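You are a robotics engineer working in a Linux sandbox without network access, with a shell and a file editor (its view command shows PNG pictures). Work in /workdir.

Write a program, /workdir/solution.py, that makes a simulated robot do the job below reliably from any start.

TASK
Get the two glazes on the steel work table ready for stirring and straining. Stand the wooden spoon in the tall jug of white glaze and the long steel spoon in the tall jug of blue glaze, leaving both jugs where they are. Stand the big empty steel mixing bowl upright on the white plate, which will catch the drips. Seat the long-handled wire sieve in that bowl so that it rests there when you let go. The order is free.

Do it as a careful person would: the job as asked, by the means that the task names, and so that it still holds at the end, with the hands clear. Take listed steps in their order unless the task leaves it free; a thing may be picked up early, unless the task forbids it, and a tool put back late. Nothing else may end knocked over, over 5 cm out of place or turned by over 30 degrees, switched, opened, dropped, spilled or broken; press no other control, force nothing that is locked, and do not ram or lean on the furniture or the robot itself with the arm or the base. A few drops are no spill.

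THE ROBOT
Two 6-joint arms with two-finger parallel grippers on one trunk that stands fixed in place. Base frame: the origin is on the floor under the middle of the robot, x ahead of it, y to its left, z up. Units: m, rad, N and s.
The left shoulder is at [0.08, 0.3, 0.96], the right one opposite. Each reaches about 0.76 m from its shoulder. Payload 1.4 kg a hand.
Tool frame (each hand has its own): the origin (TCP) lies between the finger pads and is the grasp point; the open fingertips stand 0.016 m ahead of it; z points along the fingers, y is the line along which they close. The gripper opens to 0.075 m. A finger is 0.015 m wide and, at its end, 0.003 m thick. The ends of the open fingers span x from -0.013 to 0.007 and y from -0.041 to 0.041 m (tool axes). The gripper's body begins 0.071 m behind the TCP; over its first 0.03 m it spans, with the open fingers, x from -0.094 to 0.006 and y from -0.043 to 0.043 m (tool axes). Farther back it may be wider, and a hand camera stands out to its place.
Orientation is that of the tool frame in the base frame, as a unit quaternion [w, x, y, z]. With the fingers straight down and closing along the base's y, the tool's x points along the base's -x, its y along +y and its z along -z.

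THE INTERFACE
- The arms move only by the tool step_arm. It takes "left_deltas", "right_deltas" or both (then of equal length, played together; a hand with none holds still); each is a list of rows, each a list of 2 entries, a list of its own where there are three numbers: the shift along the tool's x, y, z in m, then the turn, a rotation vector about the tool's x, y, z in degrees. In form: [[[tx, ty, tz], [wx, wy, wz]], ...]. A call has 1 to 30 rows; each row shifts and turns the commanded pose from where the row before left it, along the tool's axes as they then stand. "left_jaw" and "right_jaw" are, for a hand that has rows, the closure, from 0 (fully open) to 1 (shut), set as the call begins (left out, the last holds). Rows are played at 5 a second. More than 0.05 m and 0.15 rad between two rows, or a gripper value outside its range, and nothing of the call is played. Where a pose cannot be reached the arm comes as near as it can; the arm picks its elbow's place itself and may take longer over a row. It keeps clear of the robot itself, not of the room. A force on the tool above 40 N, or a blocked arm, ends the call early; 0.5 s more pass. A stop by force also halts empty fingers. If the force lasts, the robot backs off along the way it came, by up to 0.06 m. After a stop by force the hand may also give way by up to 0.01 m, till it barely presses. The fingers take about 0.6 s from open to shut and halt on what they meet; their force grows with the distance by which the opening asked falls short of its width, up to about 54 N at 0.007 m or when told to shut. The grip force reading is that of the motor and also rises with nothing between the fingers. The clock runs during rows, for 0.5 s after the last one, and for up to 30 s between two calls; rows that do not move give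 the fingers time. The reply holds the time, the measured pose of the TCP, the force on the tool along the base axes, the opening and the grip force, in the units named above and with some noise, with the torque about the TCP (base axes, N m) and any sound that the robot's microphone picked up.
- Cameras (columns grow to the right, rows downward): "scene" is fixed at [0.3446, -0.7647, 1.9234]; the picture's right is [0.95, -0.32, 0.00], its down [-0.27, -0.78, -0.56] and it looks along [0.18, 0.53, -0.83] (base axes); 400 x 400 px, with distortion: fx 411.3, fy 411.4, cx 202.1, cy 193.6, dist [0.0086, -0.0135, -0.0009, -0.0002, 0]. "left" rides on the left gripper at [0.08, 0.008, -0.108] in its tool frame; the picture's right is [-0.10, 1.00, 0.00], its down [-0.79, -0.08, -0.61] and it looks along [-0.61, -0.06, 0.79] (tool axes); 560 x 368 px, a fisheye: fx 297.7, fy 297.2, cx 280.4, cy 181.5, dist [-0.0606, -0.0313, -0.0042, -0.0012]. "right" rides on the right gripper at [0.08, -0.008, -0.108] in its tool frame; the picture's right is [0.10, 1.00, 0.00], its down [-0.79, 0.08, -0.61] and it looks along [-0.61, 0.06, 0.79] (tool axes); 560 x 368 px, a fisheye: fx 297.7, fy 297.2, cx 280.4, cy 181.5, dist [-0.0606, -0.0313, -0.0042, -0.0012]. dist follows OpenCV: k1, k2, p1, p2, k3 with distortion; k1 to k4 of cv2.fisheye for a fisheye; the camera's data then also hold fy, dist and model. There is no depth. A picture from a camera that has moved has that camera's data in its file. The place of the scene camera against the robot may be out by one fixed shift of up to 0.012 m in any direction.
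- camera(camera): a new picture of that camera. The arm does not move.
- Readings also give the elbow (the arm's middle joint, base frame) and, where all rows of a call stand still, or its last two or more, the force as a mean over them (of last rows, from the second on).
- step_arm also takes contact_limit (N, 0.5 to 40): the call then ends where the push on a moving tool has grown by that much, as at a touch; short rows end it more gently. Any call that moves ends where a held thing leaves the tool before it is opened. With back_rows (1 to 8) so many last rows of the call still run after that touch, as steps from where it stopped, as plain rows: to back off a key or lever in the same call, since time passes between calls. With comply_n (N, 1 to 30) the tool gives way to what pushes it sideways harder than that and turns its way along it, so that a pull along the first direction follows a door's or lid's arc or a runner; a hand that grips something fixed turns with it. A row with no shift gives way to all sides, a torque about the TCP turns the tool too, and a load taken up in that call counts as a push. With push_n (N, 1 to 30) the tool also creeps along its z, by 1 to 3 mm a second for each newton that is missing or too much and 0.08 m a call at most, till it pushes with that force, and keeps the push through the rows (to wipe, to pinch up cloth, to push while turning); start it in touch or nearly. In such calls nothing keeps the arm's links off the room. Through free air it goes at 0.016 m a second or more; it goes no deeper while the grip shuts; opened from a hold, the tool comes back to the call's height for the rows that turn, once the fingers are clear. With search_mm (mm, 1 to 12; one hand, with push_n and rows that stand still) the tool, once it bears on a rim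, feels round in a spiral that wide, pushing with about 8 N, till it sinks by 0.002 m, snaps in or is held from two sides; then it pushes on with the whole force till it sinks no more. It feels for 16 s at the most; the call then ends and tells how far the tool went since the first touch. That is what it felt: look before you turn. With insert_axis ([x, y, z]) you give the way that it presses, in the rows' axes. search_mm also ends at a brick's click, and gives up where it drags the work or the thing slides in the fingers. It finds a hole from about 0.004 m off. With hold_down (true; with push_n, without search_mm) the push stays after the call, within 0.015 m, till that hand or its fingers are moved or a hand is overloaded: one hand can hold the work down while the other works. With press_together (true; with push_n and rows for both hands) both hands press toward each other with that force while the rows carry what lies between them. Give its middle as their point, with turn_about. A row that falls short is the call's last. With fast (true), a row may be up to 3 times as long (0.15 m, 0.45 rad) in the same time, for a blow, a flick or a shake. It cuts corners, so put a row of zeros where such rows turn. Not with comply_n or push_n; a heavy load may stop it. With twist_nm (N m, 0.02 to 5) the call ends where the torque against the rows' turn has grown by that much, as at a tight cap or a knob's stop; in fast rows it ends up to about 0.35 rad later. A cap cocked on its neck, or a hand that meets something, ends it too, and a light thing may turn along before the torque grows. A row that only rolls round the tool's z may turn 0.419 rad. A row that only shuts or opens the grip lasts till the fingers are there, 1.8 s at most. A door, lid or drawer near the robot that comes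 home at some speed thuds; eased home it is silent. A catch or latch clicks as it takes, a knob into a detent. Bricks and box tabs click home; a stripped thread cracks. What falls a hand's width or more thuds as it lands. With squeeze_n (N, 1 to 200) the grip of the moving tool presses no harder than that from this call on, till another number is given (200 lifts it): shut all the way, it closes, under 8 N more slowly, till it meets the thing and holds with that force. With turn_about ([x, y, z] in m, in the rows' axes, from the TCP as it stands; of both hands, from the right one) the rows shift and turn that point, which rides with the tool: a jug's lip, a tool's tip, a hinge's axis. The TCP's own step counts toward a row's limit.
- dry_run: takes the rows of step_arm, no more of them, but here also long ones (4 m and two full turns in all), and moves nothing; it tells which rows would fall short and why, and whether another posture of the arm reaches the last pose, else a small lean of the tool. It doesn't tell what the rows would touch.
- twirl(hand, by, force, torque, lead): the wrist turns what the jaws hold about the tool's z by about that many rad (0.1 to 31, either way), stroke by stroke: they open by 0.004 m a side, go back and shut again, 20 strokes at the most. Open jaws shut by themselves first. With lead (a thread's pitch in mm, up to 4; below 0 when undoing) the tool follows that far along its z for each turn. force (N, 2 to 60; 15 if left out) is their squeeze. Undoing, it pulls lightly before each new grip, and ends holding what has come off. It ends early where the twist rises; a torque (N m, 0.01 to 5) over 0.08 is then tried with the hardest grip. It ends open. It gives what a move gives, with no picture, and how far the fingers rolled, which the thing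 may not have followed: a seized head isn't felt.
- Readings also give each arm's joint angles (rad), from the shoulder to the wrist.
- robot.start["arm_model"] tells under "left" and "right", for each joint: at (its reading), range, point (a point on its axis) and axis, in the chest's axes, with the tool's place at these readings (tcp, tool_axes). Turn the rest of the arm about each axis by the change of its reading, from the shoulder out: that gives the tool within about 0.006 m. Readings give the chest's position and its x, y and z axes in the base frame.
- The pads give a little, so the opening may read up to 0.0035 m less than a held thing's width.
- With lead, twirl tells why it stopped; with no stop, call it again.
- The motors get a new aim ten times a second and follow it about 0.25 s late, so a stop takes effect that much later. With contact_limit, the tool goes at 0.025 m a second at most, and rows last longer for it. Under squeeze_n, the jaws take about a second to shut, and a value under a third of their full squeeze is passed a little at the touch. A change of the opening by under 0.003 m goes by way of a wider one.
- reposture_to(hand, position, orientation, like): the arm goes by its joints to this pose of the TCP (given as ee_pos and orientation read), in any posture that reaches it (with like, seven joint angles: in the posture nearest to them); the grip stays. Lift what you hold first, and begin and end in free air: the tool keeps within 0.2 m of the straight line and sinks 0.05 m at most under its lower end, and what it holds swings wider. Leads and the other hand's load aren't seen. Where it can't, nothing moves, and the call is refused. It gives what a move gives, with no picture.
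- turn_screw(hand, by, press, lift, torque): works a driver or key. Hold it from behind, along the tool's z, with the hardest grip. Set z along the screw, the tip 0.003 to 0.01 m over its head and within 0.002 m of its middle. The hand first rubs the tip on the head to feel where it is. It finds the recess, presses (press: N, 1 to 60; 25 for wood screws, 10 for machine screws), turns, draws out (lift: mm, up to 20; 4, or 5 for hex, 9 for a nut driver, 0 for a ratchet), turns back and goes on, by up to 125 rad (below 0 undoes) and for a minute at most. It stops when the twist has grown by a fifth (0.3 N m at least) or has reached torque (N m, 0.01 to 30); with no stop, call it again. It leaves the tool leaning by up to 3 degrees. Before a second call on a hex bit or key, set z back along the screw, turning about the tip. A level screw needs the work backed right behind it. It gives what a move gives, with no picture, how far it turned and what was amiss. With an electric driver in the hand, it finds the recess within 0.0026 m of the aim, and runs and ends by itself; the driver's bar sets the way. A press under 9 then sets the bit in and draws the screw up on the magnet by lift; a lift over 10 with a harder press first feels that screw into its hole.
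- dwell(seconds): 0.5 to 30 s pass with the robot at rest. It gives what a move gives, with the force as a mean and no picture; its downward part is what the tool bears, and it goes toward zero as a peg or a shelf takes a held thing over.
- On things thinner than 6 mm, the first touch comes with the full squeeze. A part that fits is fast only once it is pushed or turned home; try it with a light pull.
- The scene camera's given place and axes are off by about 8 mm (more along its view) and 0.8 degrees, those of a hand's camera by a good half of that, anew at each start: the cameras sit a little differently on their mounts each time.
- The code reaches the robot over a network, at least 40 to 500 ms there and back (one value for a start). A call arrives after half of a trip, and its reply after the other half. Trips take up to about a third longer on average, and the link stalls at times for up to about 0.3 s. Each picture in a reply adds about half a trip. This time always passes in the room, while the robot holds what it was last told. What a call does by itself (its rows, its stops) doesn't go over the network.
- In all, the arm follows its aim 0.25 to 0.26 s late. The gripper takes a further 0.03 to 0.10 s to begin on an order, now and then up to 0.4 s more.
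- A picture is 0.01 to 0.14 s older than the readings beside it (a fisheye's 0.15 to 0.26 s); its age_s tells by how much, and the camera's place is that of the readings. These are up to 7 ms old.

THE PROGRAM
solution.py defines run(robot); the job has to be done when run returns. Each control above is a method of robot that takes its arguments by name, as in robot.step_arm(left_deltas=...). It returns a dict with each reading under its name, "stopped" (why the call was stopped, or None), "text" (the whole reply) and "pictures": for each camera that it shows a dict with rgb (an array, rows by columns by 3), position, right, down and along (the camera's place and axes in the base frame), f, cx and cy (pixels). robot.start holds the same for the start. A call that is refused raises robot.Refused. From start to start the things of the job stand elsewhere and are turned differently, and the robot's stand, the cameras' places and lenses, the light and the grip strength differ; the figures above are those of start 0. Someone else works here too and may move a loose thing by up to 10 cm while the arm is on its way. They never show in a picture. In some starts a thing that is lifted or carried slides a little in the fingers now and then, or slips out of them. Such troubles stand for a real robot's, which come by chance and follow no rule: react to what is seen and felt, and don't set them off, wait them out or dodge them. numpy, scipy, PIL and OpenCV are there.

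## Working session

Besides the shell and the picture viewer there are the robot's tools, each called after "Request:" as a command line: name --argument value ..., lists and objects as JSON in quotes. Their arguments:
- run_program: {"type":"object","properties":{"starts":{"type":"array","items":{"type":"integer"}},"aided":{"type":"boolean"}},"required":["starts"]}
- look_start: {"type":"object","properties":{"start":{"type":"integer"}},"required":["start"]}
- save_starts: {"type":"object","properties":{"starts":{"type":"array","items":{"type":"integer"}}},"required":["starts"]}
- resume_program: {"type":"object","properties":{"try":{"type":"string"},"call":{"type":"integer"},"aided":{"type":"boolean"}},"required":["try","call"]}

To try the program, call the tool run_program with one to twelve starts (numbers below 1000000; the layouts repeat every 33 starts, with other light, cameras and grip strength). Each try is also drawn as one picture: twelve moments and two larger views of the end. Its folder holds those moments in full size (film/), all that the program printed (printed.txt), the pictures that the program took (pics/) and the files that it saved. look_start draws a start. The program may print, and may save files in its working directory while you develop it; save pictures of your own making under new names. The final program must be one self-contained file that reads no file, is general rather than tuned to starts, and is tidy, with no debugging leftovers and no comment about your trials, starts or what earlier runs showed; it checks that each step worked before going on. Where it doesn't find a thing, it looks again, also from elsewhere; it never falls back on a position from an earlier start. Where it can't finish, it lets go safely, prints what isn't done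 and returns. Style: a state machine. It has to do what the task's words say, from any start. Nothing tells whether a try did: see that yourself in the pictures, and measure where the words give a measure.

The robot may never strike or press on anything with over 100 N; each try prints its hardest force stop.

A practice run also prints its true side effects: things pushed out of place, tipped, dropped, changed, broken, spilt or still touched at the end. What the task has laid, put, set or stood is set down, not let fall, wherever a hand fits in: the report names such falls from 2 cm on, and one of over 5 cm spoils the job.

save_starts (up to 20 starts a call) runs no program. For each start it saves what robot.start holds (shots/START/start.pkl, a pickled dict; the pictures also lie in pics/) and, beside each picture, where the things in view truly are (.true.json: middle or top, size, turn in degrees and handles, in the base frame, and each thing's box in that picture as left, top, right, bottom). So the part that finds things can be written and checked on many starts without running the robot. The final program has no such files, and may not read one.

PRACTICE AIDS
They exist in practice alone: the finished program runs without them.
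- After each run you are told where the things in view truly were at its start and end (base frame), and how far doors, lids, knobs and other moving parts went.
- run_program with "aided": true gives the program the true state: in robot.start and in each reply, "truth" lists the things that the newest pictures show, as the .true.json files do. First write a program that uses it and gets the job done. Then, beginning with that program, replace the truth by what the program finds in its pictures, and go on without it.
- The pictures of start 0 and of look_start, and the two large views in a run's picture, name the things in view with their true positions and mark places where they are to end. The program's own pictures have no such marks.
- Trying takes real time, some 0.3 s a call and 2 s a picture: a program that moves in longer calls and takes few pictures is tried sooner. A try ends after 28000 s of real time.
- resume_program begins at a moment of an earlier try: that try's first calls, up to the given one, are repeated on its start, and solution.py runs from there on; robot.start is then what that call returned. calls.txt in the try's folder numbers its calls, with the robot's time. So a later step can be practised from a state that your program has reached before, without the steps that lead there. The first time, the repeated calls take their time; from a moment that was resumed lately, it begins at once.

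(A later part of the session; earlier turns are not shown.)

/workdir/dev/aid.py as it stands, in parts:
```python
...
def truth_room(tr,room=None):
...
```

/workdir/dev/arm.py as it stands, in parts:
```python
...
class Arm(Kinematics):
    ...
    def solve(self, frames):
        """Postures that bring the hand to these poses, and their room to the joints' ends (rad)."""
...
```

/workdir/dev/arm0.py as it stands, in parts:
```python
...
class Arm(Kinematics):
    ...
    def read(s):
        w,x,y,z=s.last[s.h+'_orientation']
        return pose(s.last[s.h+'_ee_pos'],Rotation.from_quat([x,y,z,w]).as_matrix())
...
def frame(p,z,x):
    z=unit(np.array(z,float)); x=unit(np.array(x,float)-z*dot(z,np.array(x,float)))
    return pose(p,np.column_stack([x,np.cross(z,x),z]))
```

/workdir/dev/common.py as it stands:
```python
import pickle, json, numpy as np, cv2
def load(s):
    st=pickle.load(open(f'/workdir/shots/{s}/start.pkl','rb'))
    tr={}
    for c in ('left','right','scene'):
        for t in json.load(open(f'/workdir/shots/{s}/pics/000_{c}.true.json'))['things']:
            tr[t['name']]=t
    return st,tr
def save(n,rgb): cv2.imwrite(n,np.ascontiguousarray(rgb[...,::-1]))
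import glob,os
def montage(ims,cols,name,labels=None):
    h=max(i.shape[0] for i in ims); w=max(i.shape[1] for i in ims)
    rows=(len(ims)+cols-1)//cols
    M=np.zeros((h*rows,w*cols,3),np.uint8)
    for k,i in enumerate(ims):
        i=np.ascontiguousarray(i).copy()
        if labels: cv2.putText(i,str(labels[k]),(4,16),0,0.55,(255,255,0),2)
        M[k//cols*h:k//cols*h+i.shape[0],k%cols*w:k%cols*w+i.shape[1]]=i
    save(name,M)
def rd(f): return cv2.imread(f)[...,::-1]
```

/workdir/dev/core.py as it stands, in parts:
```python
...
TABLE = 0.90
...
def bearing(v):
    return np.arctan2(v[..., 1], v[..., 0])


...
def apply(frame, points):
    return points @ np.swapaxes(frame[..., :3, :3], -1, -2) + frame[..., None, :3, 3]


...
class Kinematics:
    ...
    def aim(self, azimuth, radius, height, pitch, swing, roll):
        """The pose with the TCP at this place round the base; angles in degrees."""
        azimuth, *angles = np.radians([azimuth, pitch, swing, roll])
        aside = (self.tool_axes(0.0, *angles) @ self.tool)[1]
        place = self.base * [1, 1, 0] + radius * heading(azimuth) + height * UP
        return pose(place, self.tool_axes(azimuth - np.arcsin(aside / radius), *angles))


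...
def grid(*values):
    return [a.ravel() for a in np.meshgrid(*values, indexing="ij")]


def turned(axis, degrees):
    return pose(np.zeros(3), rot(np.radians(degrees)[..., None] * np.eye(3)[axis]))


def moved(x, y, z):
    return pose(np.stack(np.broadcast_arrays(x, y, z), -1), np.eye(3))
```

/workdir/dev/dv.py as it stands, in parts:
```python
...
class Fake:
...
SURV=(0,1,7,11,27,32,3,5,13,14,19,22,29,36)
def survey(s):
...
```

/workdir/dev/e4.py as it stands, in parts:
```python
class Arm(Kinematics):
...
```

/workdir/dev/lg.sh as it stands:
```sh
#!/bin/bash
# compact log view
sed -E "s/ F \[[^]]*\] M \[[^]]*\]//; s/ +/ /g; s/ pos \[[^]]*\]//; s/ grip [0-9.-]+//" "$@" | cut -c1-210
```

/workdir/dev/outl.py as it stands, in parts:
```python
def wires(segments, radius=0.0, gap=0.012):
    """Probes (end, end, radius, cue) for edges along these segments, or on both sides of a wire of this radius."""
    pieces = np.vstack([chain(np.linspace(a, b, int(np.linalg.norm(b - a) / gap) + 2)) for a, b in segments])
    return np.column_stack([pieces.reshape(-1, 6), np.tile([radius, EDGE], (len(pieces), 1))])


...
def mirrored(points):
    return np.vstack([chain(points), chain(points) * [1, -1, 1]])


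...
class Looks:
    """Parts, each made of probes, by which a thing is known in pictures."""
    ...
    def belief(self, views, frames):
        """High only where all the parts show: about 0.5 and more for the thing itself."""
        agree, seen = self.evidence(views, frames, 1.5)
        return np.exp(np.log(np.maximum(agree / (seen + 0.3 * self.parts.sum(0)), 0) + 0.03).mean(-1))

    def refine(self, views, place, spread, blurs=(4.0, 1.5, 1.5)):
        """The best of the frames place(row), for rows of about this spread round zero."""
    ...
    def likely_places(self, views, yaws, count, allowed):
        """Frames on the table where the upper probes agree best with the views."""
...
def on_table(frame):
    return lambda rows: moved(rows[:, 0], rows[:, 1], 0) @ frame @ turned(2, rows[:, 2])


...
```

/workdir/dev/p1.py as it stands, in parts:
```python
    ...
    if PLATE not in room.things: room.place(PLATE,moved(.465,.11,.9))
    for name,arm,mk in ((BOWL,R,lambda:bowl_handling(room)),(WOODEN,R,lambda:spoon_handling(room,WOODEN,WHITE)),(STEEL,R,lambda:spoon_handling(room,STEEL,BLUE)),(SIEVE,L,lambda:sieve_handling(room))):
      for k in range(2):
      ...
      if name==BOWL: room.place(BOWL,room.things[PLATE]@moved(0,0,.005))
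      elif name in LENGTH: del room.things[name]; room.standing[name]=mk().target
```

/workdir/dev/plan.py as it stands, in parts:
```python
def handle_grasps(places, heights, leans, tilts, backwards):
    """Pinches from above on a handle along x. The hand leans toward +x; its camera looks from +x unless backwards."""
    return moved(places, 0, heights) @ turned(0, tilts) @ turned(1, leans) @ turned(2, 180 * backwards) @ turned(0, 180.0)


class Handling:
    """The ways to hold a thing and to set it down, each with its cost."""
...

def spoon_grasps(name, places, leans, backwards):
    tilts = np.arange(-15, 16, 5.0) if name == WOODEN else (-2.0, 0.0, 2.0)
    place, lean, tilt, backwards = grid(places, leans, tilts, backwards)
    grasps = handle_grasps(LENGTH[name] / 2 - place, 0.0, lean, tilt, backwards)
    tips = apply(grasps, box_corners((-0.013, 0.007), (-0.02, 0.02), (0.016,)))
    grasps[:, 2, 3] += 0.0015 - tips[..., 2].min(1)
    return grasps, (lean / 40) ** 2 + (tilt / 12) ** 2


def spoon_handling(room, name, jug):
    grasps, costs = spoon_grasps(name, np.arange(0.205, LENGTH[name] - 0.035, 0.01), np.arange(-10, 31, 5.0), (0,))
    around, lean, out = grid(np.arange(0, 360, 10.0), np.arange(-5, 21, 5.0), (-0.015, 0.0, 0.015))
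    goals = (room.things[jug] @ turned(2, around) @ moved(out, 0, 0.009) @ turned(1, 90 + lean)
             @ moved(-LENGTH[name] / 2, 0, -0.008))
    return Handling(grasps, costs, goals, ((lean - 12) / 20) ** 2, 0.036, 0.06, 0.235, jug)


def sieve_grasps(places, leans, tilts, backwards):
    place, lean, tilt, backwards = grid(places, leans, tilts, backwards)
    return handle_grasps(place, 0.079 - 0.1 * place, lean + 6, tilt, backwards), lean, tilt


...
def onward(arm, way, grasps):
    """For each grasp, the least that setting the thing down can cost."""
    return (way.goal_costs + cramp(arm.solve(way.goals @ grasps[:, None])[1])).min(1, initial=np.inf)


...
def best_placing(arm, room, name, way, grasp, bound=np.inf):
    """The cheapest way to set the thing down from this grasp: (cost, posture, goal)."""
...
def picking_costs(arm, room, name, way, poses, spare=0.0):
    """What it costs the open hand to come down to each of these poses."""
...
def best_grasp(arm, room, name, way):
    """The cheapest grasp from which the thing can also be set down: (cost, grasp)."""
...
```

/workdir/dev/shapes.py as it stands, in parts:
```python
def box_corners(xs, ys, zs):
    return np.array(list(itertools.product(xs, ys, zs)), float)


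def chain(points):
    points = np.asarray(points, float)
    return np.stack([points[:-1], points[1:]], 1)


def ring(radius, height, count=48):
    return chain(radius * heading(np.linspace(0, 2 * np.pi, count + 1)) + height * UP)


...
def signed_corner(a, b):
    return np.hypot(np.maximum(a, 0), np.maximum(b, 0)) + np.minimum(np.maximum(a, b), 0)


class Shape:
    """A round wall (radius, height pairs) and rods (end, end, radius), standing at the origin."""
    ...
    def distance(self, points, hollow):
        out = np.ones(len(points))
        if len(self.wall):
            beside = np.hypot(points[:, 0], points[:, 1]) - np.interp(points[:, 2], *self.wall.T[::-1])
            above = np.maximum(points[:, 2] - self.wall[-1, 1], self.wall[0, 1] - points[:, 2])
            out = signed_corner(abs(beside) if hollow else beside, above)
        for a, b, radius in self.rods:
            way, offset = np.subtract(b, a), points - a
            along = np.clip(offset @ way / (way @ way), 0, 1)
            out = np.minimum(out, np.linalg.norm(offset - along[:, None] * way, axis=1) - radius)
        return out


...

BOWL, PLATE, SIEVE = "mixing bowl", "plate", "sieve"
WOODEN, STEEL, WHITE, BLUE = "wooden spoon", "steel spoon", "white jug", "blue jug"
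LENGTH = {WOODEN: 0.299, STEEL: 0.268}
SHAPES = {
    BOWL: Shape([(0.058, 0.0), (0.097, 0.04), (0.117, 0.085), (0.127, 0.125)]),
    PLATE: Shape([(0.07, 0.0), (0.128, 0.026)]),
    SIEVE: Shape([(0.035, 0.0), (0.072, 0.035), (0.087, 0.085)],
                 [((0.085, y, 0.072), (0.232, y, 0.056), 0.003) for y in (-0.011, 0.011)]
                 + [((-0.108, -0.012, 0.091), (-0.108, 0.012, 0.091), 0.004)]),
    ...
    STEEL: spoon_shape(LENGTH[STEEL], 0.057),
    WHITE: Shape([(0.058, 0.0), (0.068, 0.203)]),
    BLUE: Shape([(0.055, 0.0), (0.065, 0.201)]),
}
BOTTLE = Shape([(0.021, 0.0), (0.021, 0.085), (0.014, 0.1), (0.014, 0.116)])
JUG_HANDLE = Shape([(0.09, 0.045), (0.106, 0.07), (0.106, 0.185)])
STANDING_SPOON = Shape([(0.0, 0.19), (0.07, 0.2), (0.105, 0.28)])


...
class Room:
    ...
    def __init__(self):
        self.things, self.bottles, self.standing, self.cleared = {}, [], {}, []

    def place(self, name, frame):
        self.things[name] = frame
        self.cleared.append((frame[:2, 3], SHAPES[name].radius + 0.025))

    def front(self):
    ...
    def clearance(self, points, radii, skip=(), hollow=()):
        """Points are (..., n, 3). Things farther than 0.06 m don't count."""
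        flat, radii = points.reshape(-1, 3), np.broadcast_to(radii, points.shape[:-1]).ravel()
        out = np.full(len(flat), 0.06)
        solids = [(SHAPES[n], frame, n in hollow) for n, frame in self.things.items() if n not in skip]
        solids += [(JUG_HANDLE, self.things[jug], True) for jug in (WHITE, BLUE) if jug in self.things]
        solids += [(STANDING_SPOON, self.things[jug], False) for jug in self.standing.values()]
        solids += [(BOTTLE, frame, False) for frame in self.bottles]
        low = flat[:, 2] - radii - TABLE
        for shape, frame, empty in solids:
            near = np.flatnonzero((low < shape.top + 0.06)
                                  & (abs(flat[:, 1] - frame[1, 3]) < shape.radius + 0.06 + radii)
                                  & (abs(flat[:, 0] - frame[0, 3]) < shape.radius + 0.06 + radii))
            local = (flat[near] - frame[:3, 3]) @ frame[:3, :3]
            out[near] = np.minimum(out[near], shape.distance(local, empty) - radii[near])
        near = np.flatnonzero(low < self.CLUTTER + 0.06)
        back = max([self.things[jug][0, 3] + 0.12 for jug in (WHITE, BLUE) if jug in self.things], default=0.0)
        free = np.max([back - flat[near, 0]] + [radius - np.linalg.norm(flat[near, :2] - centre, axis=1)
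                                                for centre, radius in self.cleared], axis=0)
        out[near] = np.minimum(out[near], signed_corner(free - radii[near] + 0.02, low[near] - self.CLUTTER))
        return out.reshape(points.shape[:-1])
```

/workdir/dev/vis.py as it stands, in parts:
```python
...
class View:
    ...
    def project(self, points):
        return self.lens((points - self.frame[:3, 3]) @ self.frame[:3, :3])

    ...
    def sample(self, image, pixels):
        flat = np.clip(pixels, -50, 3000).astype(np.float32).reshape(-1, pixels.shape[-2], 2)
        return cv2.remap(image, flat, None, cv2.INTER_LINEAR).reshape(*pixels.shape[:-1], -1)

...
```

View /workdir/dev/m1.png

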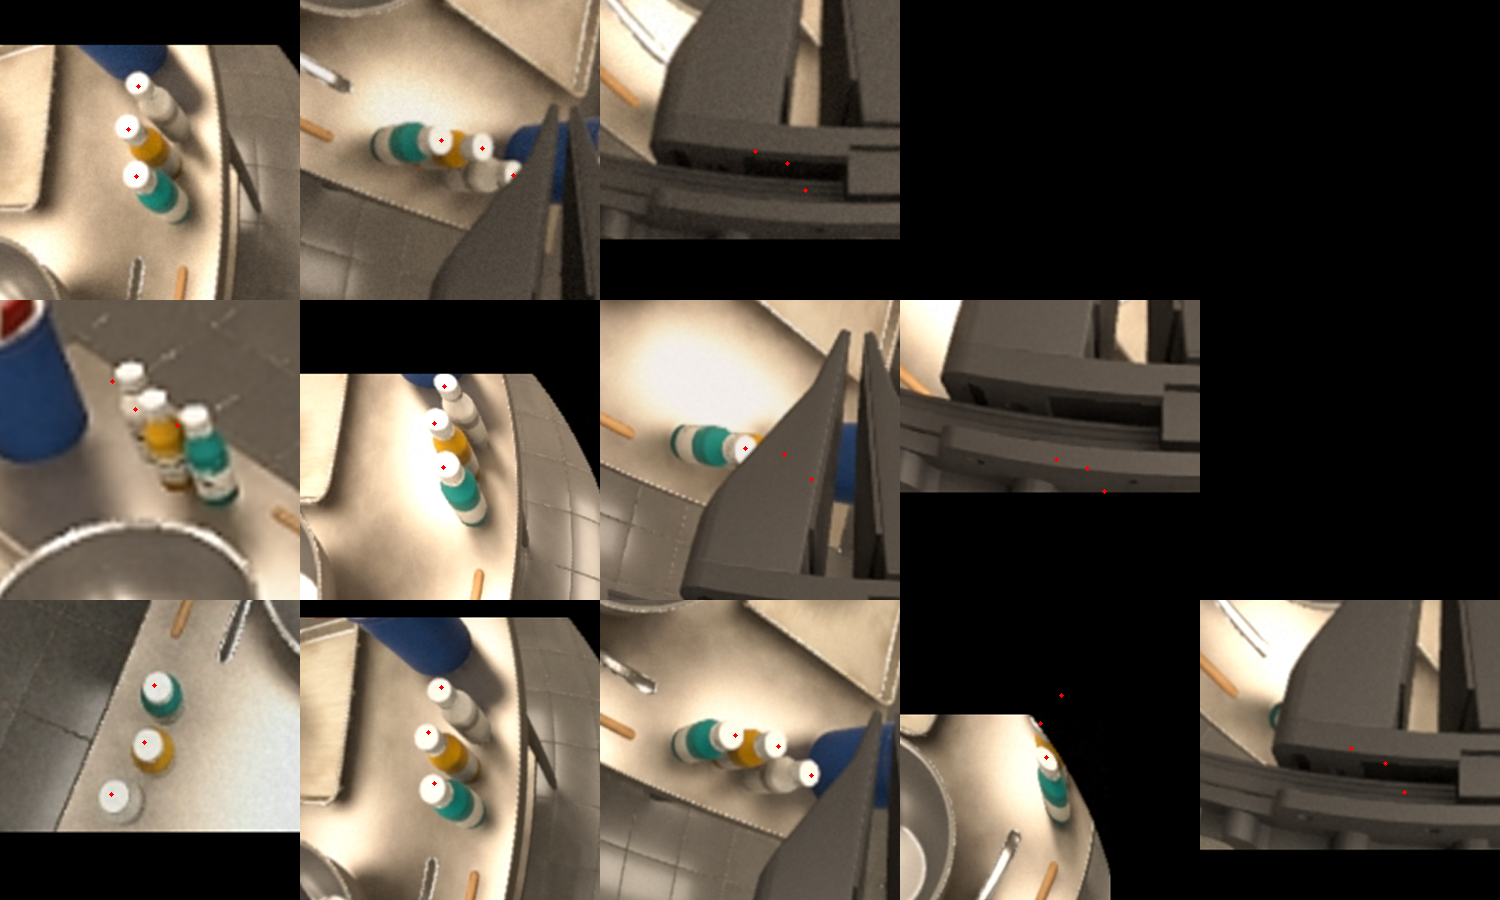

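```bash
cd /workdir/dev; cat > v6.py <<'E'
from dv import *
from multiprocessing import Pool
cv2.setNumThreads(1)
H=Looks([wires(chain([(-0.095,0,0.06),(-0.095,0,0.165)]),0.006),wires(chain([(-0.07,0,0.187),(-0.093,0,0.187)]),0.002,0.005),wires(mirrored([(0.08,0,0.201),(0.056,0.034,0.201)]),0.001,0.005)])
B=Looks([*np.split(wires(ring(0.014,0.116,16)),2),wires(chain([(0,0,0.01),(0,0,0.08)]),0.021),wires(chain([(0,0,0.1),(0,0,0.116)]),0.014,0.005)])
def one(s):
    st,tr,A,V=survey(s); room=truth_room(tr); views=V['right']+V['left']; o='%2d'%s
    for name in (BLUE,WHITE):
        F=LOOKS[name].refine(views,on_table(room.things[name]),(0.006,0.006,0.01))
        y=np.arange(-180,180,5.0); b=H.belief(views,F@turned(2,y))
        o+=' | %s %.0f %.2f / %.2f'%(name[:4],y[b.argmax()],b.max(),b[abs(y)>25].max())
    def allowed(c):
        ok=c[...,0]<room.things[BLUE][0,3]+0.15
        for n,F in room.things.items():
            if n not in LENGTH: ok&=np.linalg.norm(c[...,:2]-F[:2,3],axis=-1)>SHAPES[n].radius+0.02
        return ok
    t=time.time(); P=B.likely_places(views,[0.0],12,allowed); R=np.array([B.refine(views,on_table(p),(0.005,0.005,0.01)) for p in P]); b=B.belief(views,R)
    T=np.array([x[:2,3] for x in room.bottles]) if room.bottles else np.zeros((1,2)); e=np.linalg.norm(R[:,None,:2,3]-T,axis=-1)
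    o+=' | '+' '.join('%d:%.2f(%.0f)#%d'%(k,b[e[:,k].argmin()],e[:,k].min()*1000,e[:,k].argmin()) for k in range(len(T)))+' false '+' '.join('%.2f%s'%(b[i],R[i,:2,3]) for i in np.argsort(-b*(e.min(1)>0.02))[:2])+' %.1fs'%(time.time()-t)
    return o
with Pool(2) as p: print(*p.map(one,SURV),sep='\n')
E
OMP_NUM_THREADS=1 python v6.py
```

```text
 0 | blue 0 0.42 / 0.20 | whit 0 0.27 / 0.24 | 0:0.52(2)#1 1:0.43(4)#0 2:0.50(6)#2 false 0.29[ 0.27 -0.6 ] 0.28[ 0.44 -0.32] 1.7s
 1 | blue 0 0.52 / 0.22 | whit 5 0.36 / 0.20 | 0:0.55(2)#0 1:0.56(3)#1 2:0.57(3)#2 false 0.27[ 0.47 -0.66] 0.20[ 0.4  -0.63] 1.8s
 7 | blue 0 0.62 / 0.32 | whit 0 0.42 / 0.27 | 0:0.58(3)#1 1:0.46(3)#0 2:0.54(4)#2 false 0.34[ 0.26 -0.6 ] 0.31[ 0.45 -0.12] 1.8s
11 | blue 0 0.50 / 0.28 | whit 0 0.45 / 0.25 | 0:0.45(8)#1 1:0.32(9)#0 2:0.45(9)#2 false 0.28[ 0.45 -0.13] 0.27[ 0.54 -0.15] 1.9s
27 | blue 0 0.42 / 0.26 | whit 0 0.49 / 0.29 | 0:0.44(5)#1 1:0.44(50)#1 2:0.45(7)#3 false 0.37[ 0.38 -0.42] 0.35[ 0.33 -0.4 ] 1.8s
32 | blue 0 0.46 / 0.20 | whit 0 0.36 / 0.20 | 0:0.64(5)#0 1:0.55(4)#2 2:0.56(4)#1 false 0.23[ 0.31 -0.56] 0.17[ 0.52 -0.2 ] 1.9s
 3 | blue 5 0.42 / 0.26 | whit 0 0.37 / 0.23 | 0:0.48(13)#2 1:0.40(13)#1 2:0.38(14)#0 false 0.37[ 0.27 -0.68] 0.30[ 0.41 -0.39] 1.8s
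 5 | blue 0 0.65 / 0.37 | whit 0 0.38 / 0.23 | 0:0.63(4)#1 1:0.51(4)#0 2:0.59(4)#2 false 0.37[ 0.28 -0.67] 0.24[ 0.49 -0.12] 1.9s
13 | blue 0 0.36 / 0.24 | whit 0 0.37 / 0.22 | 0:0.58(5)#2 1:0.56(4)#1 2:0.55(4)#0 false 0.25[0.28 0.17] 0.22[ 0.44 -0.27] 2.0s
14 | blue 0 0.51 / 0.27 | whit 5 0.36 / 0.17 | 0:0.54(1)#0 1:0.51(2)#2 2:0.46(3)#1 false 0.21[ 0.33 -0.22] 0.16[ 0.64 -0.11] 2.0s
19 | blue 0 0.51 / 0.27 | whit 0 0.51 / 0.24 | 0:0.58(5)#2 1:0.44(5)#1 2:0.58(6)#0 false 0.37[ 0.27 -0.67] 0.27[ 0.27 -0.59] 2.0s
22 | blue 5 0.34 / 0.30 | whit -5 0.36 / 0.23 | 0:0.53(12)#2 1:0.53(17)#1 2:0.61(21)#0 false 0.61[ 0.48 -0.68] 0.30[0.27 0.26] 1.9s
29 | blue 0 0.42 / 0.23 | whit 0 0.38 / 0.24 | 0:0.20(30)#10 1:0.40(15)#9 2:0.40(39)#9 false 0.38[ 0.38 -0.42] 0.29[ 0.33 -0.37] 1.9s
36 | blue 0 0.56 / 0.32 | whit 0 0.38 / 0.24 | 0:0.55(13)#0 1:0.38(16)#1 2:0.47(19)#2 false 0.38[ 0.27 -0.68] 0.27[ 0.45 -0.12] 1.6s
```

```bash
cd /workdir/dev; python - <<'E'
s=open('shapes.py').read()
s=s.replace('''            above = np.maximum(points[:, 2] - self.wall[-1, 1], self.wall[0, 1] - points[:, 2])
            out = signed_corner(abs(beside) if hollow else beside, above)
''','''            out = signed_corner(abs(beside) if hollow else beside, points[:, 2] - self.wall[-1, 1])
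''')
s=s.replace('BOWL, PLATE, SIEVE =','''def jug_shape(radius):
    handle = [((-0.096, 0, 0.05), (-0.096, 0, 0.178), 0.01), ((-0.096, 0, 0.178), (-0.07, 0, 0.183), 0.008)]
    return Shape([(radius - 0.01, 0.0), (radius, 0.203)], handle + [((0.066, 0, 0.18), (0.076, 0, 0.198), 0.005)])


BOWL, PLATE, SIEVE =''')
s=s.replace('WHITE: Shape([(0.058, 0.0), (0.068, 0.203)]),','WHITE: jug_shape(0.068),').replace('BLUE: Shape([(0.055, 0.0), (0.065, 0.201)]),','BLUE: jug_shape(0.065),')
s=s.replace('JUG_HANDLE = Shape([(0.09, 0.045), (0.106, 0.07), (0.106, 0.185)])\n','')
s=s.replace('''        solids += [(JUG_HANDLE, self.things[jug], True) for jug in (WHITE, BLUE) if jug in self.things]
''','')
open('shapes.py','w').write(s)
E
export OMP_NUM_THREADS=1; python p1.py 0 1 5 27 29 32 2>&1 | cut -c1-220 | grep -v sieve; python - <<'E'
from dv import *
st,tr,A,V=survey(0); a=A['right']; v=V['right'][0]
for roll,sw in ((-110,-18),(110,18)):
  for r,z in ((0.42,0.9),(0.6,0.9),(0.42,1.1),(0.5,1.1)):
    o=[]
    for az in (-30,-20,-10,0,10,20,30):
        v.frame=a.aim(az,0.41,1.28,62,sw,roll)@a.mount
        p=v.project((a.base*[1,1,0]+[r,0,z])[None]); o.append('%d:%s%s'%(az,p[0].round().astype(int),'*' if v.sample(v.free,p)[0,0] else ' '))
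    print(roll,r,z,*o)
E
```

```text
0 mixing bowl  0.56 0.00 [ 0.65 -0.45] 90.0 [ 60. 105. 108.] [ 0.54 -0.48 -0.69] -0.7 [-20.  33.  47.  78.  42. -76.] [ 53.  39.  40.  56.  15. -31.] [0.52 0.16] 115.0 0.1s
0 wooden spoon  0.11 0.01 [ 0.46 -0.43] 90.0 [-96.   0.  18.] [-0.17 -0.   -0.98] 1.0 [-31.  46.  40.  89.  -9.  59.] [  7. -21. 135. -45.   8.   3.] [ 0.48 -0.22] 15.0 1.5s
  direct inf
0 steel spoon TURN 1.11 1.02 [ 0.52 -0.45] 90.0 [-26.   0.  20.] [-0.17 -0.03 -0.98] -1.0 [ -13.   45.   43.   87.   -9. -103.] [-14.  39.  55.  85. -10. -89.] [ 0.48 -0.45] 75.0 1.2s
  direct inf
0 steel spoon TURN 0.73 0.68 [ 0.48 -0.45] 75.0 [-26.   0.  18.] [ 0.   -0.03 -1.  ] 1.0 [-29.  42.  47.  89.   0.  76.] [-22.  42.  47.  89.  -0.  98.] [ 0.52 -0.41] 60.0 4.5s
  direct inf
1 mixing bowl  1.14 0.13 [ 0.7 -0.4] 90.0 [ 60. 105. 108.] [ 0.7  -0.52 -0.49] -0.5 [-16.  37.  48.  62.  55. -66.] [ 47.  48.  33.  43.  31. -33.] [0.56 0.21] 120.0 0.0s
1 wooden spoon  0.26 0.01 [ 0.51 -0.38] 90.0 [-96.   0.  20.] [-0.17 -0.09 -0.98] 1.0 [-24.  47.  38.  87.  -7.  66.] [  6.  -3. 122. -51.  23.   8.] [ 0.53 -0.17] 25.0 1.3s
  direct inf
1 steel spoon NONE [ 0.57 -0.4 ] 90.0
5 mixing bowl  0.77 0.01 [ 0.7  -0.45] 90.0 [ 78.  93. 108.] [ 0.53 -0.61 -0.6 ] -0.6 [-16.  38.  44.  61.  43. -58.] [ 45.  42.  38.  52.  28. -38.] [0.56 0.16] 130.0 0.1s
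5 wooden spoon  0.61 0.02 [ 0.51 -0.43] 90.0 [-96.   0.  20.] [-0.26 -0.08 -0.96] 1.0 [-27.  51.  30.  88. -11.  62.] [ 10.  -5. 128. -59.   0.  -1.] [ 0.53 -0.22] 5.0 1.1s
  direct inf
5 steel spoon NONE [ 0.57 -0.45] 90.0
27 mixing bowl  0.54 0.00 [ 0.66 -0.53] -3.0 [-78.  93. 108.] [ 0.57  0.26 -0.78] -0.5 [-18.  42.  33.  74.  24. -52.] [ 54.  25.  59.  59.  13. -36.] [0.47 0.11] 50.0 0.1s
27 wooden spoon  0.07 0.01 [ 0.41 -0.48] 90.0 [-96.   0.  18.] [-0.17 -0.   -0.98] 1.0 [-40.  41.  47.  85.  -8.  50.] [  4. -39. 143. -35.   1.   0.] [ 0.43 -0.27] 5.0 1.4s
  direct inf
27 steel spoon NONE [ 0.67 -0.4 ] -3.0
29 mixing bowl  0.22 0.20 [ 0.6 -0.5] 90.0 [ 60. 105. 108.] [ 0.01 -0.24 -0.97] 0.9 [-26.  30.  50.  88.   7.  94.] [ 42.  29.  50.  88.   5. 102.] [0.47 0.11] 150.0 0.1s
29 wooden spoon  0.07 0.01 [ 0.41 -0.48] 90.0 [-96.   0.  18.] [-0.17 -0.   -0.98] 1.0 [-40.  41.  47.  85.  -8.  50.] [  4. -39. 143. -35.   1.   0.] [ 0.43 -0.27] 5.0 1.5s
  direct inf
29 steel spoon TURN 0.55 0.46 [ 0.47 -0.5 ] 90.0 [-26.   0.  19.] [-0.17 -0.03 -0.98] 1.0 [-31.  46.  39.  88.  -8.  59.] [-27.  36.  56.  87. -10.  94.] [ 0.47 -0.46] 60.0 2.4s
  direct inf
29 steel spoon TURN 0.20 0.20 [ 0.47 -0.46] 60.0 [-26.   0.  18.] [ 0. -0. -1.] 1.0 [-30.  38.  54.  88.   0.  90.] [-30.  38.  54.  88.   0.  90.] [ 0.47 -0.46] 60.0 4.9s
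  direct inf
32 mixing bowl  2.19 1.18 [ 0.65 -0.33] 2.0 [-60. 105. 108.] [ 0.8   0.34 -0.49] -0.3 [  4.  18.  83.  20.  19. -25.] [ 60.  56.  19.  47.  24. -28.] [0.47 0.31] 65.0 0.1s
32 wooden spoon  0.14 0.12 [ 0.41 -0.28] 90.0 [-86.   0.  18.] [-0.09 -0.   -1.  ] 1.0 [-15.  21.  80.  78.  -5.  75.] [ 28. -20. 131. -37.   6.   2.] [ 0.43 -0.07] 35.0 2.0s
  direct inf
32 steel spoon TURN 1.83 0.93 [ 0.65 -0.2 ] 2.0 [-51.   0.  20.] [ 0.5   0.03 -0.87] -0.9 [10. 47. 41. 62. -2.  8.] [ -8.  46.  40.  85.  29. -68.] [ 0.57 -0.28] 62.0 0.5s
  direct inf
32 steel spoon TURN 0.34 0.28 [ 0.57 -0.28] 62.0 [-76.   0.  20.] [ 0.17 -0.   -0.98] 1.0 [-14.  42.  49.  86.  10. 104.] [-14.  42.  49.  86.  10. 104.] [ 0.57 -0.28] 62.0 3.3s
-110 0.42 0.9 -30:[386 316]  -20:[404 281]* -10:[427 245]* 0:[454 210]* 10:[484 178]* 20:[515 152]* 30:[542 133]*
-110 0.6 0.9 -30:[315 279]  -20:[332 233]  -10:[356 186]* 0:[387 141]* 10:[423  99]* 20:[461  65]* 30:[498  43]*
-110 0.42 1.1 -30:[312 351]  -20:[334 306]  -10:[367 255]  0:[410 200]* 10:[461 146]* 20:[510 103]* 30:[547  77] 
-110 0.5 1.1 -30:[272 321]  -20:[291 270]  -10:[321 211]  0:[363 149]* 10:[414  90]* 20:[467  44]* 30:[510  19] 
110 0.42 0.9 -30:[11 92]  -20:[ 30 114]* -10:[ 53 145]* 0:[ 77 182]* 10:[ 98 221]* 20:[116 261]* 30:[128 298] 
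110 0.6 0.9 -30:[67  8]  -20:[95 35]* -10:[125  75]* 0:[152 122]* 10:[174 173]* 20:[191 223]* 30:[202 271] 
110 0.42 1.1 -30:[15 30]  -20:[45 64]* -10:[ 83 116]* 0:[123 179]* 10:[158 241]* 20:[184 296]  30:[200 344] 
110 0.5 1.1 -30:[ 65 -20]  -20:[98 12]* -10:[138  67]* 0:[177 135]* 10:[208 203]* 20:[230 265]  30:[242 319] 
```

```bash
cd /workdir/dev; cat > p2.py <<'E'
from dv import *
for s in (0,5,29):
    st,tr=load(s); room=truth_room(tr); R=Arm(Fake(st),'right')
    room.place(BOWL,room.things.get(PLATE,moved(.465,.11,.9))@moved(0,0,.005)); del room.things[WOODEN]
    way=spoon_handling(room,STEEL,BLUE)
    pc=picking_costs(R,room,STEEL,way,room.things[STEEL]@way.grasps); on=onward(R,way,way.grasps)
    print(s,'pick',pc.min(),np.isfinite(pc).sum(),len(pc),'onward',on.min(),'both',(pc+on+way.grasp_costs).min())
    i=np.argmin(pc+on+way.grasp_costs); print(way.grasps[i][:3,3],way.grasps[i][:3,2],np.degrees(R.solve(room.things[STEEL]@way.grasps[i])[0]).round())
    for cone in (0,1):
        room.standing={WOODEN:WHITE} if cone else {}
        c,g=best_grasp(R,room,STEEL,way); print('  cone',cone,c, g is not None and np.degrees(best_placing(R,room,STEEL,way,g)[1]).round())
print(np.degrees(R.low),np.degrees(R.high))
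E
OMP_NUM_THREADS=1 python p2.py
```

```text
0 pick 0.047535650633031126 14 81 onward 0.010000000000000002 both 1.4520758430464058
[-0.07  0.    0.02] [-0.42 -0.03 -0.91] [-23.  52.  29.  87. -22.  65.]
  cone 0 inf False
  cone 1 inf False
5 pick inf 0 81 onward 0.010000000000000002 both inf
[-0.07  0.    0.02] [ 0.17 -0.03 -0.98] [-30.  72.   0. 112.  10.  59.]
  cone 0 inf False
  cone 1 inf False
29 pick 0.0 33 81 onward 0.010000000000000002 both 0.5090854847751567
[-0.07  0.    0.02] [-0.26 -0.03 -0.97] [-34.  51.  31.  88. -11.  55.]
  cone 0 3.4939010773616723 [ 46.   2. 117. -57. -55. -22.]
  cone 1 inf False
[-148.    -88.    -11.76  -74.23  -88.   -117.99] [173.   118.   161.24 101.77  88.   118.01]
```

```bash
cd /workdir/runs; for r in 011_start2 011_start3 011_start4 011_start5 011_start13 011_start27; do echo == $r; awk '/^steel/{p=1} /^wooden|^sieve/{p=0} p' $r/log.txt | ../dev/lg.sh | grep -E "^steel|grasp|off|shut|fork|lift t|STOP|\(\[" | sed -E 's/ t [0-9.]+ lag \[[^]]*\] \[[^]]*\]//' | cut -c1-120 | tr '\n' '|' | sed 's/|steel/\nsteel/g'; echo; done; for r in 009_start* 010_start*; do echo == $r; cat $r/log.txt $r/printed.txt 2>/dev/null| awk '/^steel/{p=1} /^wooden|^sieve/{p=0} p' | ../dev/lg.sh | grep -E "^steel|grasp|shut|lift t|STOP" | sed -E 's/ t [0-9.]+ lag \[[^]]*\] \[[^]]*\]//' | cut -c1-120 | tr '\n' '|' | sed 's/|steel/\nsteel/g'; echo; done
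```

```text
== 011_start2
steel spoon 0| grasp 2.77 [-0.086 0. 0.02 ] [-0.259 -0.084 -0.962] [-23. 49. 35. 86. -12. 67.]| off [ 0.6 -1. -3.3]| shut open 0.016 | ([0.52, -0.4, 0.911], 90.0, 1)| lift open 0.0158 | down open 0.0 STOP stopped in row 9 (right hand): the held thing left the tool; the commanded pose is now the measured | ([0.505, 0.022, 1.034], -96.0, 105)
steel spoon 1|no grasp|
== 011_start3
steel spoon 0| grasp 3.33 [-0.096 0. 0.022] [-0.259 -0.168 -0.951] [-30. 51. 31. 82. -8. 60.]| off [-0.4 -0.1 1.4]| shut open 0.0 | ([0.584, -0.425, 0.911], 75.0, 14)| lift open 0.0 | ([0.584, -0.425, 0.911], 75.0, 14)
steel spoon 1| grasp 2.71 [-0.106 0. 0.023] [-0.174 -0.255 -0.951] [-27. 55. 24. 84. -7. 78.]| off [ 0.9 -0.1 2.9]| shut open 0.0 | ([0.588, -0.425, 0.911], 76.0, 10)| lift open 0.0 | ([0.588, -0.425, 0.911], 76.0, 10)
steel spoon 2| grasp 3.34 [-0.106 0. 0.023] [-0.174 -0.255 -0.951] [-27. 58. 18. 87. -6. 77.]| off [ 0.3 -0. 3. ]| shut open 0.0 | ([0.587, -0.425, 0.911], 76.0, 7)| lift open 0.0 | ([0.59, -0.425, 0.911], 77.0, 0)
steel spoon 3| grasp 4.14 [-0.106 0. 0.023] [-0.259 -0.25 -0.933] [-25. 58. 19. 86. -12. 78.]| touch open 0.036 STOP stopped in row 6 (right hand): the force on the tool passed its limit at 40 N (the readings are f| off [ 1.5 -0.4 4.8]| shut open 0.0 | ([0.592, -0.426, 0.911], 78.0, 0)| lift open 0.0 | ([0.592, -0.426, 0.911], 78.0, 0)|
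== 011_start4
steel spoon 0| grasp 3.28 [-0.086 0. 0.022] [-0.259 -0.168 -0.951] [-29. 49. 34. 81. -8. 61.]| off [-0.2 -1. 0. ]| shut open 0.0154 | ([0.514, -0.451, 0.911], 95.0, 1)| lift open 0.0 STOP stopped in row 4 (right hand): the held thing left the tool; the commanded pose is now the measured | ([0.527, -0.45, 0.911], 99.0, 17)
steel spoon 1| grasp 4.17 [-0.086 0. 0.022] [-0.342 -0.163 -0.925] [-27. 52. 30. 79. -11. 54.]| off [-0.4 -0.9 0.2]| shut open 0.0019 | ([0.523, -0.453, 0.92], 107.0, 82)| lift open 0.0019 | ([0.474, -0.468, 0.911], 117.0, 14)
steel spoon 2| grasp 4.61 [-0.086 0. 0.019] [-0.342 -0. -0.94 ] [-27. 54. 26. 84. -12. 34.]| off [-0.6 -1.4 0.5]| shut open 0.0154 | ([0.475, -0.468, 0.911], 117.0, 15)| lift open 0.0154 | off [ 2.2 0.1 -2.9]| ([0.529, -0.041, 1.03], -139.0, 72)|
== 011_start5
steel spoon 0| grasp 5.32 [-0.086 0. 0.024] [-0.342 -0.243 -0.908] [-25. 56. 22. 80. -12. 65.]| off [ 1.3 -0.9 -0.7]| shut open 0.0 | ([0.577, -0.45, 0.911], 96.0, 3)| lift open 0.0 | ([0.577, -0.45, 0.911], 96.0, 3)
steel spoon 1|no grasp|
== 011_start13
steel spoon 0| grasp 2.71 [-0.086 0. 0.02 ] [-0.259 -0.084 -0.962] [-23. 49. 34. 87. -12. 67.]| off [ 0.3 -0.3 -1.4]| shut open 0.0158 | ([0.52, -0.4, 0.911], 89.0, 4)| lift open 0.0158 | off [0.5 0.8 1.6]| ([0.536, 0.005, 1.031], -154.0, 73)|
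== 011_start27
steel spoon 0| grasp 2.55 [-0.076 0. 0.019] [ 0.5 0. -0.866] [-11. 45. 45. 61. 4. -7.]| off [-0. 0. -2.]| fork open 0.0154 
steel spoon 1| grasp 0.23 [-0.106 0. 0.02 ] [ 0.087 -0.087 -0.992] [-31. 45. 42. 86. 4. 105.]| off [-1.4 0.6 -4.4]| shut open 0.0 | ([0.591, -0.438, 0.911], 45.0, 0)| lift open 0.0 | ([0.591, -0.438, 0.911], 45.0, 0)
steel spoon 2| grasp 0.22 [-0.106 0. 0.02 ] [ 0.087 -0.087 -0.992] [-31. 47. 40. 87. 4. 104.]| off [-0.7 0.4 -4.4]| shut open 0.0013 | ([0.6, -0.441, 0.92], 51.0, 83)| lift open 0.0013 | ([0.545, -0.412, 0.911], 54.0, 14)
steel spoon 3| grasp 0.14 [-0.096 0. 0.02 ] [ 0.174 -0. -0.985] [-33. 45. 45. 90. 10. 93.]| off [-1. -0. -5.2]| shut open 0.0158 | ([0.546, -0.412, 0.911], 54.0, 14)| lift open 0.0158 | off [ 2.5 2.2 -2.6]| ([0.432, -0.132, 1.031], 25.0, 114)|
== 009_start11

== 009_start4

== 009_start7

== 010_start0
steel spoon 0| grasp 3.33 [-0.096 0. 0.022] [-0.259 -0.168 -0.951] [-30. 51. 31. 82. -8. 60.]| touch t 45.5 lag [0. 0. 0.] open 0.0362 STOP 1 []| shut t 48.4 lag [ 1. -1. 6.] open 0.0 []| lift t 50.3 lag [ 1. -1. -10.] open 0.0 []|
== 010_start1
steel spoon 0| grasp 3.55 [-0.096 0. 0.023] [-0.259 -0.25 -0.933] [-23. 53. 28. 80. -8. 68.]| touch t 46.3 lag [0. 0. 0.] open 0.0361 STOP 1 []| shut t 49.3 lag [ 2. -1. 5.] open 0.0 []| lift t 51.4 lag [ 2. 0. -9.] open 0.0 []| down t 66.8 lag [0. 0. 0.] open 0.0 STOP stopped in row 18 (right hand): the force on the tool changed by as mu []|
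== 010_start11
steel spoon 0| grasp 3.32 [-0.096 0. 0.022] [-0.259 -0.168 -0.951] [-30. 51. 31. 82. -8. 60.]| touch t 46.3 lag [0. 0. 0.] open 0.0362 STOP 1 []| shut t 49.3 lag [ 1. -0. 5.] open 0.0 []| lift t 51.4 lag [ 1. -0. -6.] open 0.0 []|
```

```bash
cd /workdir/dev; python - <<'E'
s=open('shapes.py').read()
s=s.replace('STANDING_SPOON = Shape([(0.0, 0.19), (0.07, 0.2), (0.105, 0.28)])\n','')
s=s.replace('''        self.things, self.bottles, self.standing, self.cleared = {}, [], {}, []
''','''        self.things, self.bottles, self.cleared = {}, [], {}
''').replace('''        self.cleared.append((frame[:2, 3], SHAPES[name].radius + 0.025))
''','''        self.cleared.setdefault(name, (frame[:2, 3], SHAPES[name].radius + 0.025))
''').replace("for centre, radius in self.cleared]","for centre, radius in self.cleared.values()]")
a=s.index("        solids += [(STANDING_SPOON"); b=s.index("        near = np.flatnonzero(low < self.CLUTTER")
s=s[:a]+'''        for shape, frame, empty in solids + [(BOTTLE, frame, False) for frame in self.bottles]:
            balls, near = apply(frame, shape.balls[:, :3]), np.arange(len(flat))
            for axis in (2, 1, 0):
                low, high = balls[:, axis].min(), balls[:, axis].max()
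                near = near[abs(flat[near, axis] - (low + high) / 2) < (high - low) / 2 + 0.07 + radii[near]]
            local = (flat[near] - frame[:3, 3]) @ frame[:3, :3]
            out[near] = np.minimum(out[near], shape.distance(local, empty) - radii[near])
        low = flat[:, 2] - radii - TABLE
'''+s[b:]
open('shapes.py','w').write(s)
s=open('plan.py').read()
a=s.index("def spoon_grasps"); b=s.index("def sieve_grasps")
s=s[:a]+'''def spoon_grasps(name, places, leans, backwards):
    """The steel handle is flat and sinks to the table at its end, so there both fingertips must be down."""
    place, lean, tilt, backwards = grid(places, leans, (-15, -10, -6, -3, 0, 3, 6, 10, 15.0), backwards)
    most = 15.0 if name == WOODEN else np.interp(place, (0.16, 0.21, 0.23), (15, 4, 2))
    grasps = handle_grasps(LENGTH[name] / 2 - place, 0.0, lean, tilt, backwards)
    tips = apply(grasps, box_corners((-0.013, 0.007), (-0.02, 0.02), (0.016,)))
    grasps[:, 2, 3] += 0.0015 - tips[..., 2].min(1)
    costs = (lean / 40) ** 2 + 1.5 * (tilt / most) ** 2 + np.maximum(place - LENGTH[name] + 0.055, 0) * 40
    return grasps[abs(tilt) <= most], costs[abs(tilt) <= most]


def spoon_handling(room, name):
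    grasps, costs = spoon_grasps(name, np.arange(0.21, LENGTH[name] - 0.035, 0.01), np.arange(-15, 31, 5.0), (0,))
    around, lean, out, above = grid(np.arange(0, 360, 10.0), np.arange(-5, 21, 5.0), (-0.015, 0.0, 0.015), (0.0, 0.014))
    goals = (room.things[TARGET[name]] @ turned(2, around) @ moved(out, 0, 0.009 + above) @ turned(1, 90 + lean)
             @ moved(-LENGTH[name] / 2, 0, -0.008))
    return Handling(grasps, costs, goals, ((lean - 12) / 20) ** 2 + 30 * above, 0.036, 0.06, 0.235, TARGET[name])


'''+s[b:]
open('plan.py','w').write(s)
s=open('shapes.py').read()
s=s.replace("LENGTH = {","TARGET = {BOWL: PLATE, WOODEN: WHITE, STEEL: BLUE, SIEVE: BOWL}\nLENGTH = {")
open('shapes.py','w').write(s)
s=open('p1.py').read()
s=s.replace(",WOODEN,WHITE)",",WOODEN)").replace(",STEEL,BLUE)",",STEEL)").replace("del room.things[name]; room.standing[name]=mk().target","room.place(name,room.things[TARGET[name]]@turned(2,np.degrees(bearing(goal[:3,2])-bearing(room.things[TARGET[name]][:3,0])))@moved(-0.03,0,0.009)@turned(1,115.0)@moved(-LENGTH[name]/2,0,0))").replace("c>6","c>4")
open('p1.py','w').write(s)
E
export OMP_NUM_THREADS=1; python p1.py 0 1 2 5 27 29 32 2>&1 | cut -c1-220 | grep -v -E "sieve|bowl"
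```

```text
0 wooden spoon  0.13 0.05 [ 0.46 -0.43] 90.0 [-91.   0.  18.] [-0.17 -0.   -0.98] 1.0 [-30.  45.  41.  89.  -9.  59.] [  7. -20. 135. -46.   8.   3.] [ 0.48 -0.22] 15.0 2.5s
  direct inf
0 steel spoon TURN 1.19 1.12 [ 0.52 -0.45] 90.0 [24.  0. 19.] [ 0.   -0.05 -1.  ] -1.0 [ -10.   44.   44.   89.    1. -100.] [-11.  38.  55.  85.  -0. -86.] [ 0.48 -0.45] 75.0 1.3s
0 steel spoon  3.29 1.79 [ 0.48 -0.45] 75.0 [-86.   0.  18.] [-0.17 -0.   -0.98] 1.0 [-32.  46.  39.  92. -10.  73.] [ 45.  10. 109. -52. -47. -17.] [ 0.51 -0.06] -4.0 2.5s
  direct inf
1 wooden spoon  0.27 0.04 [ 0.51 -0.38] 90.0 [-91.   0.  19.] [-0.17 -0.05 -0.98] 1.0 [-23.  49.  34.  91.  -8.  67.] [ 21.  -4. 124. -50. -12.  -5.] [ 0.53 -0.17] 5.0 1.9s
  direct inf
1 steel spoon TURN 2.70 1.62 [ 0.57 -0.4 ] 90.0 [-1.  0. 22.] [ 0.17 -0.17 -0.97] -1.0 [ -10.   52.   29.   91.   12. -100.] [ -4.  51.  31.  85.   5. -64.] [ 0.57 -0.36] 60.0 0.5s
1 steel spoon  1.07 0.49 [ 0.57 -0.36] 60.0 [-86.   0.  20.] [ 0.26 -0.   -0.97] 1.0 [-26.  49.  39.  91.  15.  94.] [32.  8. 90. -3. -6.  1.] [ 0.56 -0.01] 26.0 0.7s
2 wooden spoon  0.03 0.01 [ 0.46 -0.38] 90.0 [-91.   0.  18.] [-0.09 -0.   -1.  ] 1.0 [-27.  41.  49.  88.  -4.  63.] [ 19. -20. 130. -36.  -4.  -1.] [ 0.48 -0.17] 15.0 2.6s
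  direct 4.611873741848968
2 steel spoon TURN 0.61 0.54 [ 0.52 -0.4 ] 90.0 [-26.   0.  19.] [ 0.   -0.05 -1.  ] -1.0 [ -10.   44.   45.   89.    1. -100.] [ -5.  45.  42.  90.  -1. -65.] [ 0.52 -0.36] 60.0 2.2s
2 steel spoon  0.79 0.09 [ 0.52 -0.36] 60.0 [-96.   0.  19.] [ 0.09 -0.   -1.  ] 1.0 [-27.  36.  58.  86.   5.  93.] [ 37.  -1. 107. -22. -11.  -1.] [ 0.51 -0.01] 26.0 1.3s
5 wooden spoon  0.64 0.17 [ 0.51 -0.43] 90.0 [-91.   0.  21.] [-0.26 -0.1  -0.96] 1.0 [-27.  49.  34.  85. -11.  63.] [  9.  -7. 125. -48.   2.   0.] [ 0.53 -0.22] 5.0 1.7s
  direct inf
5 steel spoon TURN 5.74 3.14 [ 0.57 -0.45] 90.0 [-1.  0. 24.] [ 0.34 -0.24 -0.91] -0.9 [ -20.   56.   22.   95.   24. -111.] [-10.  55.  24.  77.   8. -56.] [ 0.61 -0.41] 45.0 0.5s
5 steel spoon  0.93 0.01 [ 0.61 -0.41] 45.0 [-96.   0.  20.] [ 0.26 -0.   -0.97] 1.0 [-30.  52.  34.  90.  14. 106.] [25.  2. 94. -2.  1. -0.] [ 0.56 -0.06] 26.0 0.3s
27 wooden spoon  0.11 0.05 [ 0.41 -0.48] 90.0 [-91.   0.  18.] [-0.17 -0.   -0.98] 1.0 [-39.  40.  49.  84.  -8.  50.] [  4. -38. 144. -36.   1.   0.] [ 0.43 -0.27] 5.0 2.8s
  direct inf
27 steel spoon TURN 2.23 1.23 [ 0.67 -0.4 ] -3.0 [-76.   0.  19.] [ 0.5   0.   -0.87] -0.9 [-11.  45.  45.  61.   4.  -7.] [-29.  40.  51.  78.  28. -69.] [ 0.55 -0.44] 42.0 0.6s
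27 steel spoon  0.80 0.09 [ 0.55 -0.44] 42.0 [-96.   0.  19.] [ 0.09 -0.   -1.  ] 1.0 [-33.  40.  51.  87.   5. 105.] [ 24. -23. 124. -16.   2.   0.] [ 0.46 -0.11] 26.0 0.8s
29 wooden spoon  0.11 0.05 [ 0.41 -0.48] 90.0 [-91.   0.  18.] [-0.17 -0.   -0.98] 1.0 [-39.  41.  49.  84.  -8.  50.] [  4. -38. 144. -36.   1.   0.] [ 0.43 -0.27] 5.0 2.8s
  direct 4.5663799181293285
29 steel spoon TURN 0.64 0.54 [ 0.47 -0.5 ] 90.0 [-1.  0. 18.] [-0.17 -0.   -0.98] 1.0 [-28.  45.  42.  89.  -9.  62.] [-30.  34.  59.  84. -10.  74.] [ 0.43 -0.5 ] 75.0 2.3s
29 steel spoon  3.36 2.07 [ 0.43 -0.5 ] 75.0 [-86.   0.  18.] [-0.17 -0.   -0.98] 1.0 [-41.  42.  46.  87.  -9.  64.] [ 45.  -5. 125. -53. -47. -17.] [ 0.46 -0.11] -4.0 2.5s
  direct inf
32 wooden spoon  0.03 0.01 [ 0.41 -0.28] 90.0 [-91.   0.  18.] [-0.09 -0.   -1.  ] 1.0 [-16.  21.  79.  78.  -5.  74.] [ 28. -21. 131. -35.   6.   2.] [ 0.43 -0.07] 35.0 3.7s
  direct inf
32 steel spoon TURN 1.57 1.01 [ 0.65 -0.2 ] 2.0 [-51.   0.  19.] [ 0.5   0.   -0.87] -0.9 [11. 47. 41. 63. -4.  8.] [ -8.  44.  45.  80.  28. -67.] [ 0.57 -0.28] 62.0 0.6s
32 steel spoon  0.81 0.09 [ 0.57 -0.28] 62.0 [-96.   0.  19.] [ 0.09 -0.   -1.  ] 1.0 [-15.  43.  48.  89.   5. 103.] [ 54.   7.  99. -22. -28.  -3.] [0.46 0.09] 26.0 0.8s
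```

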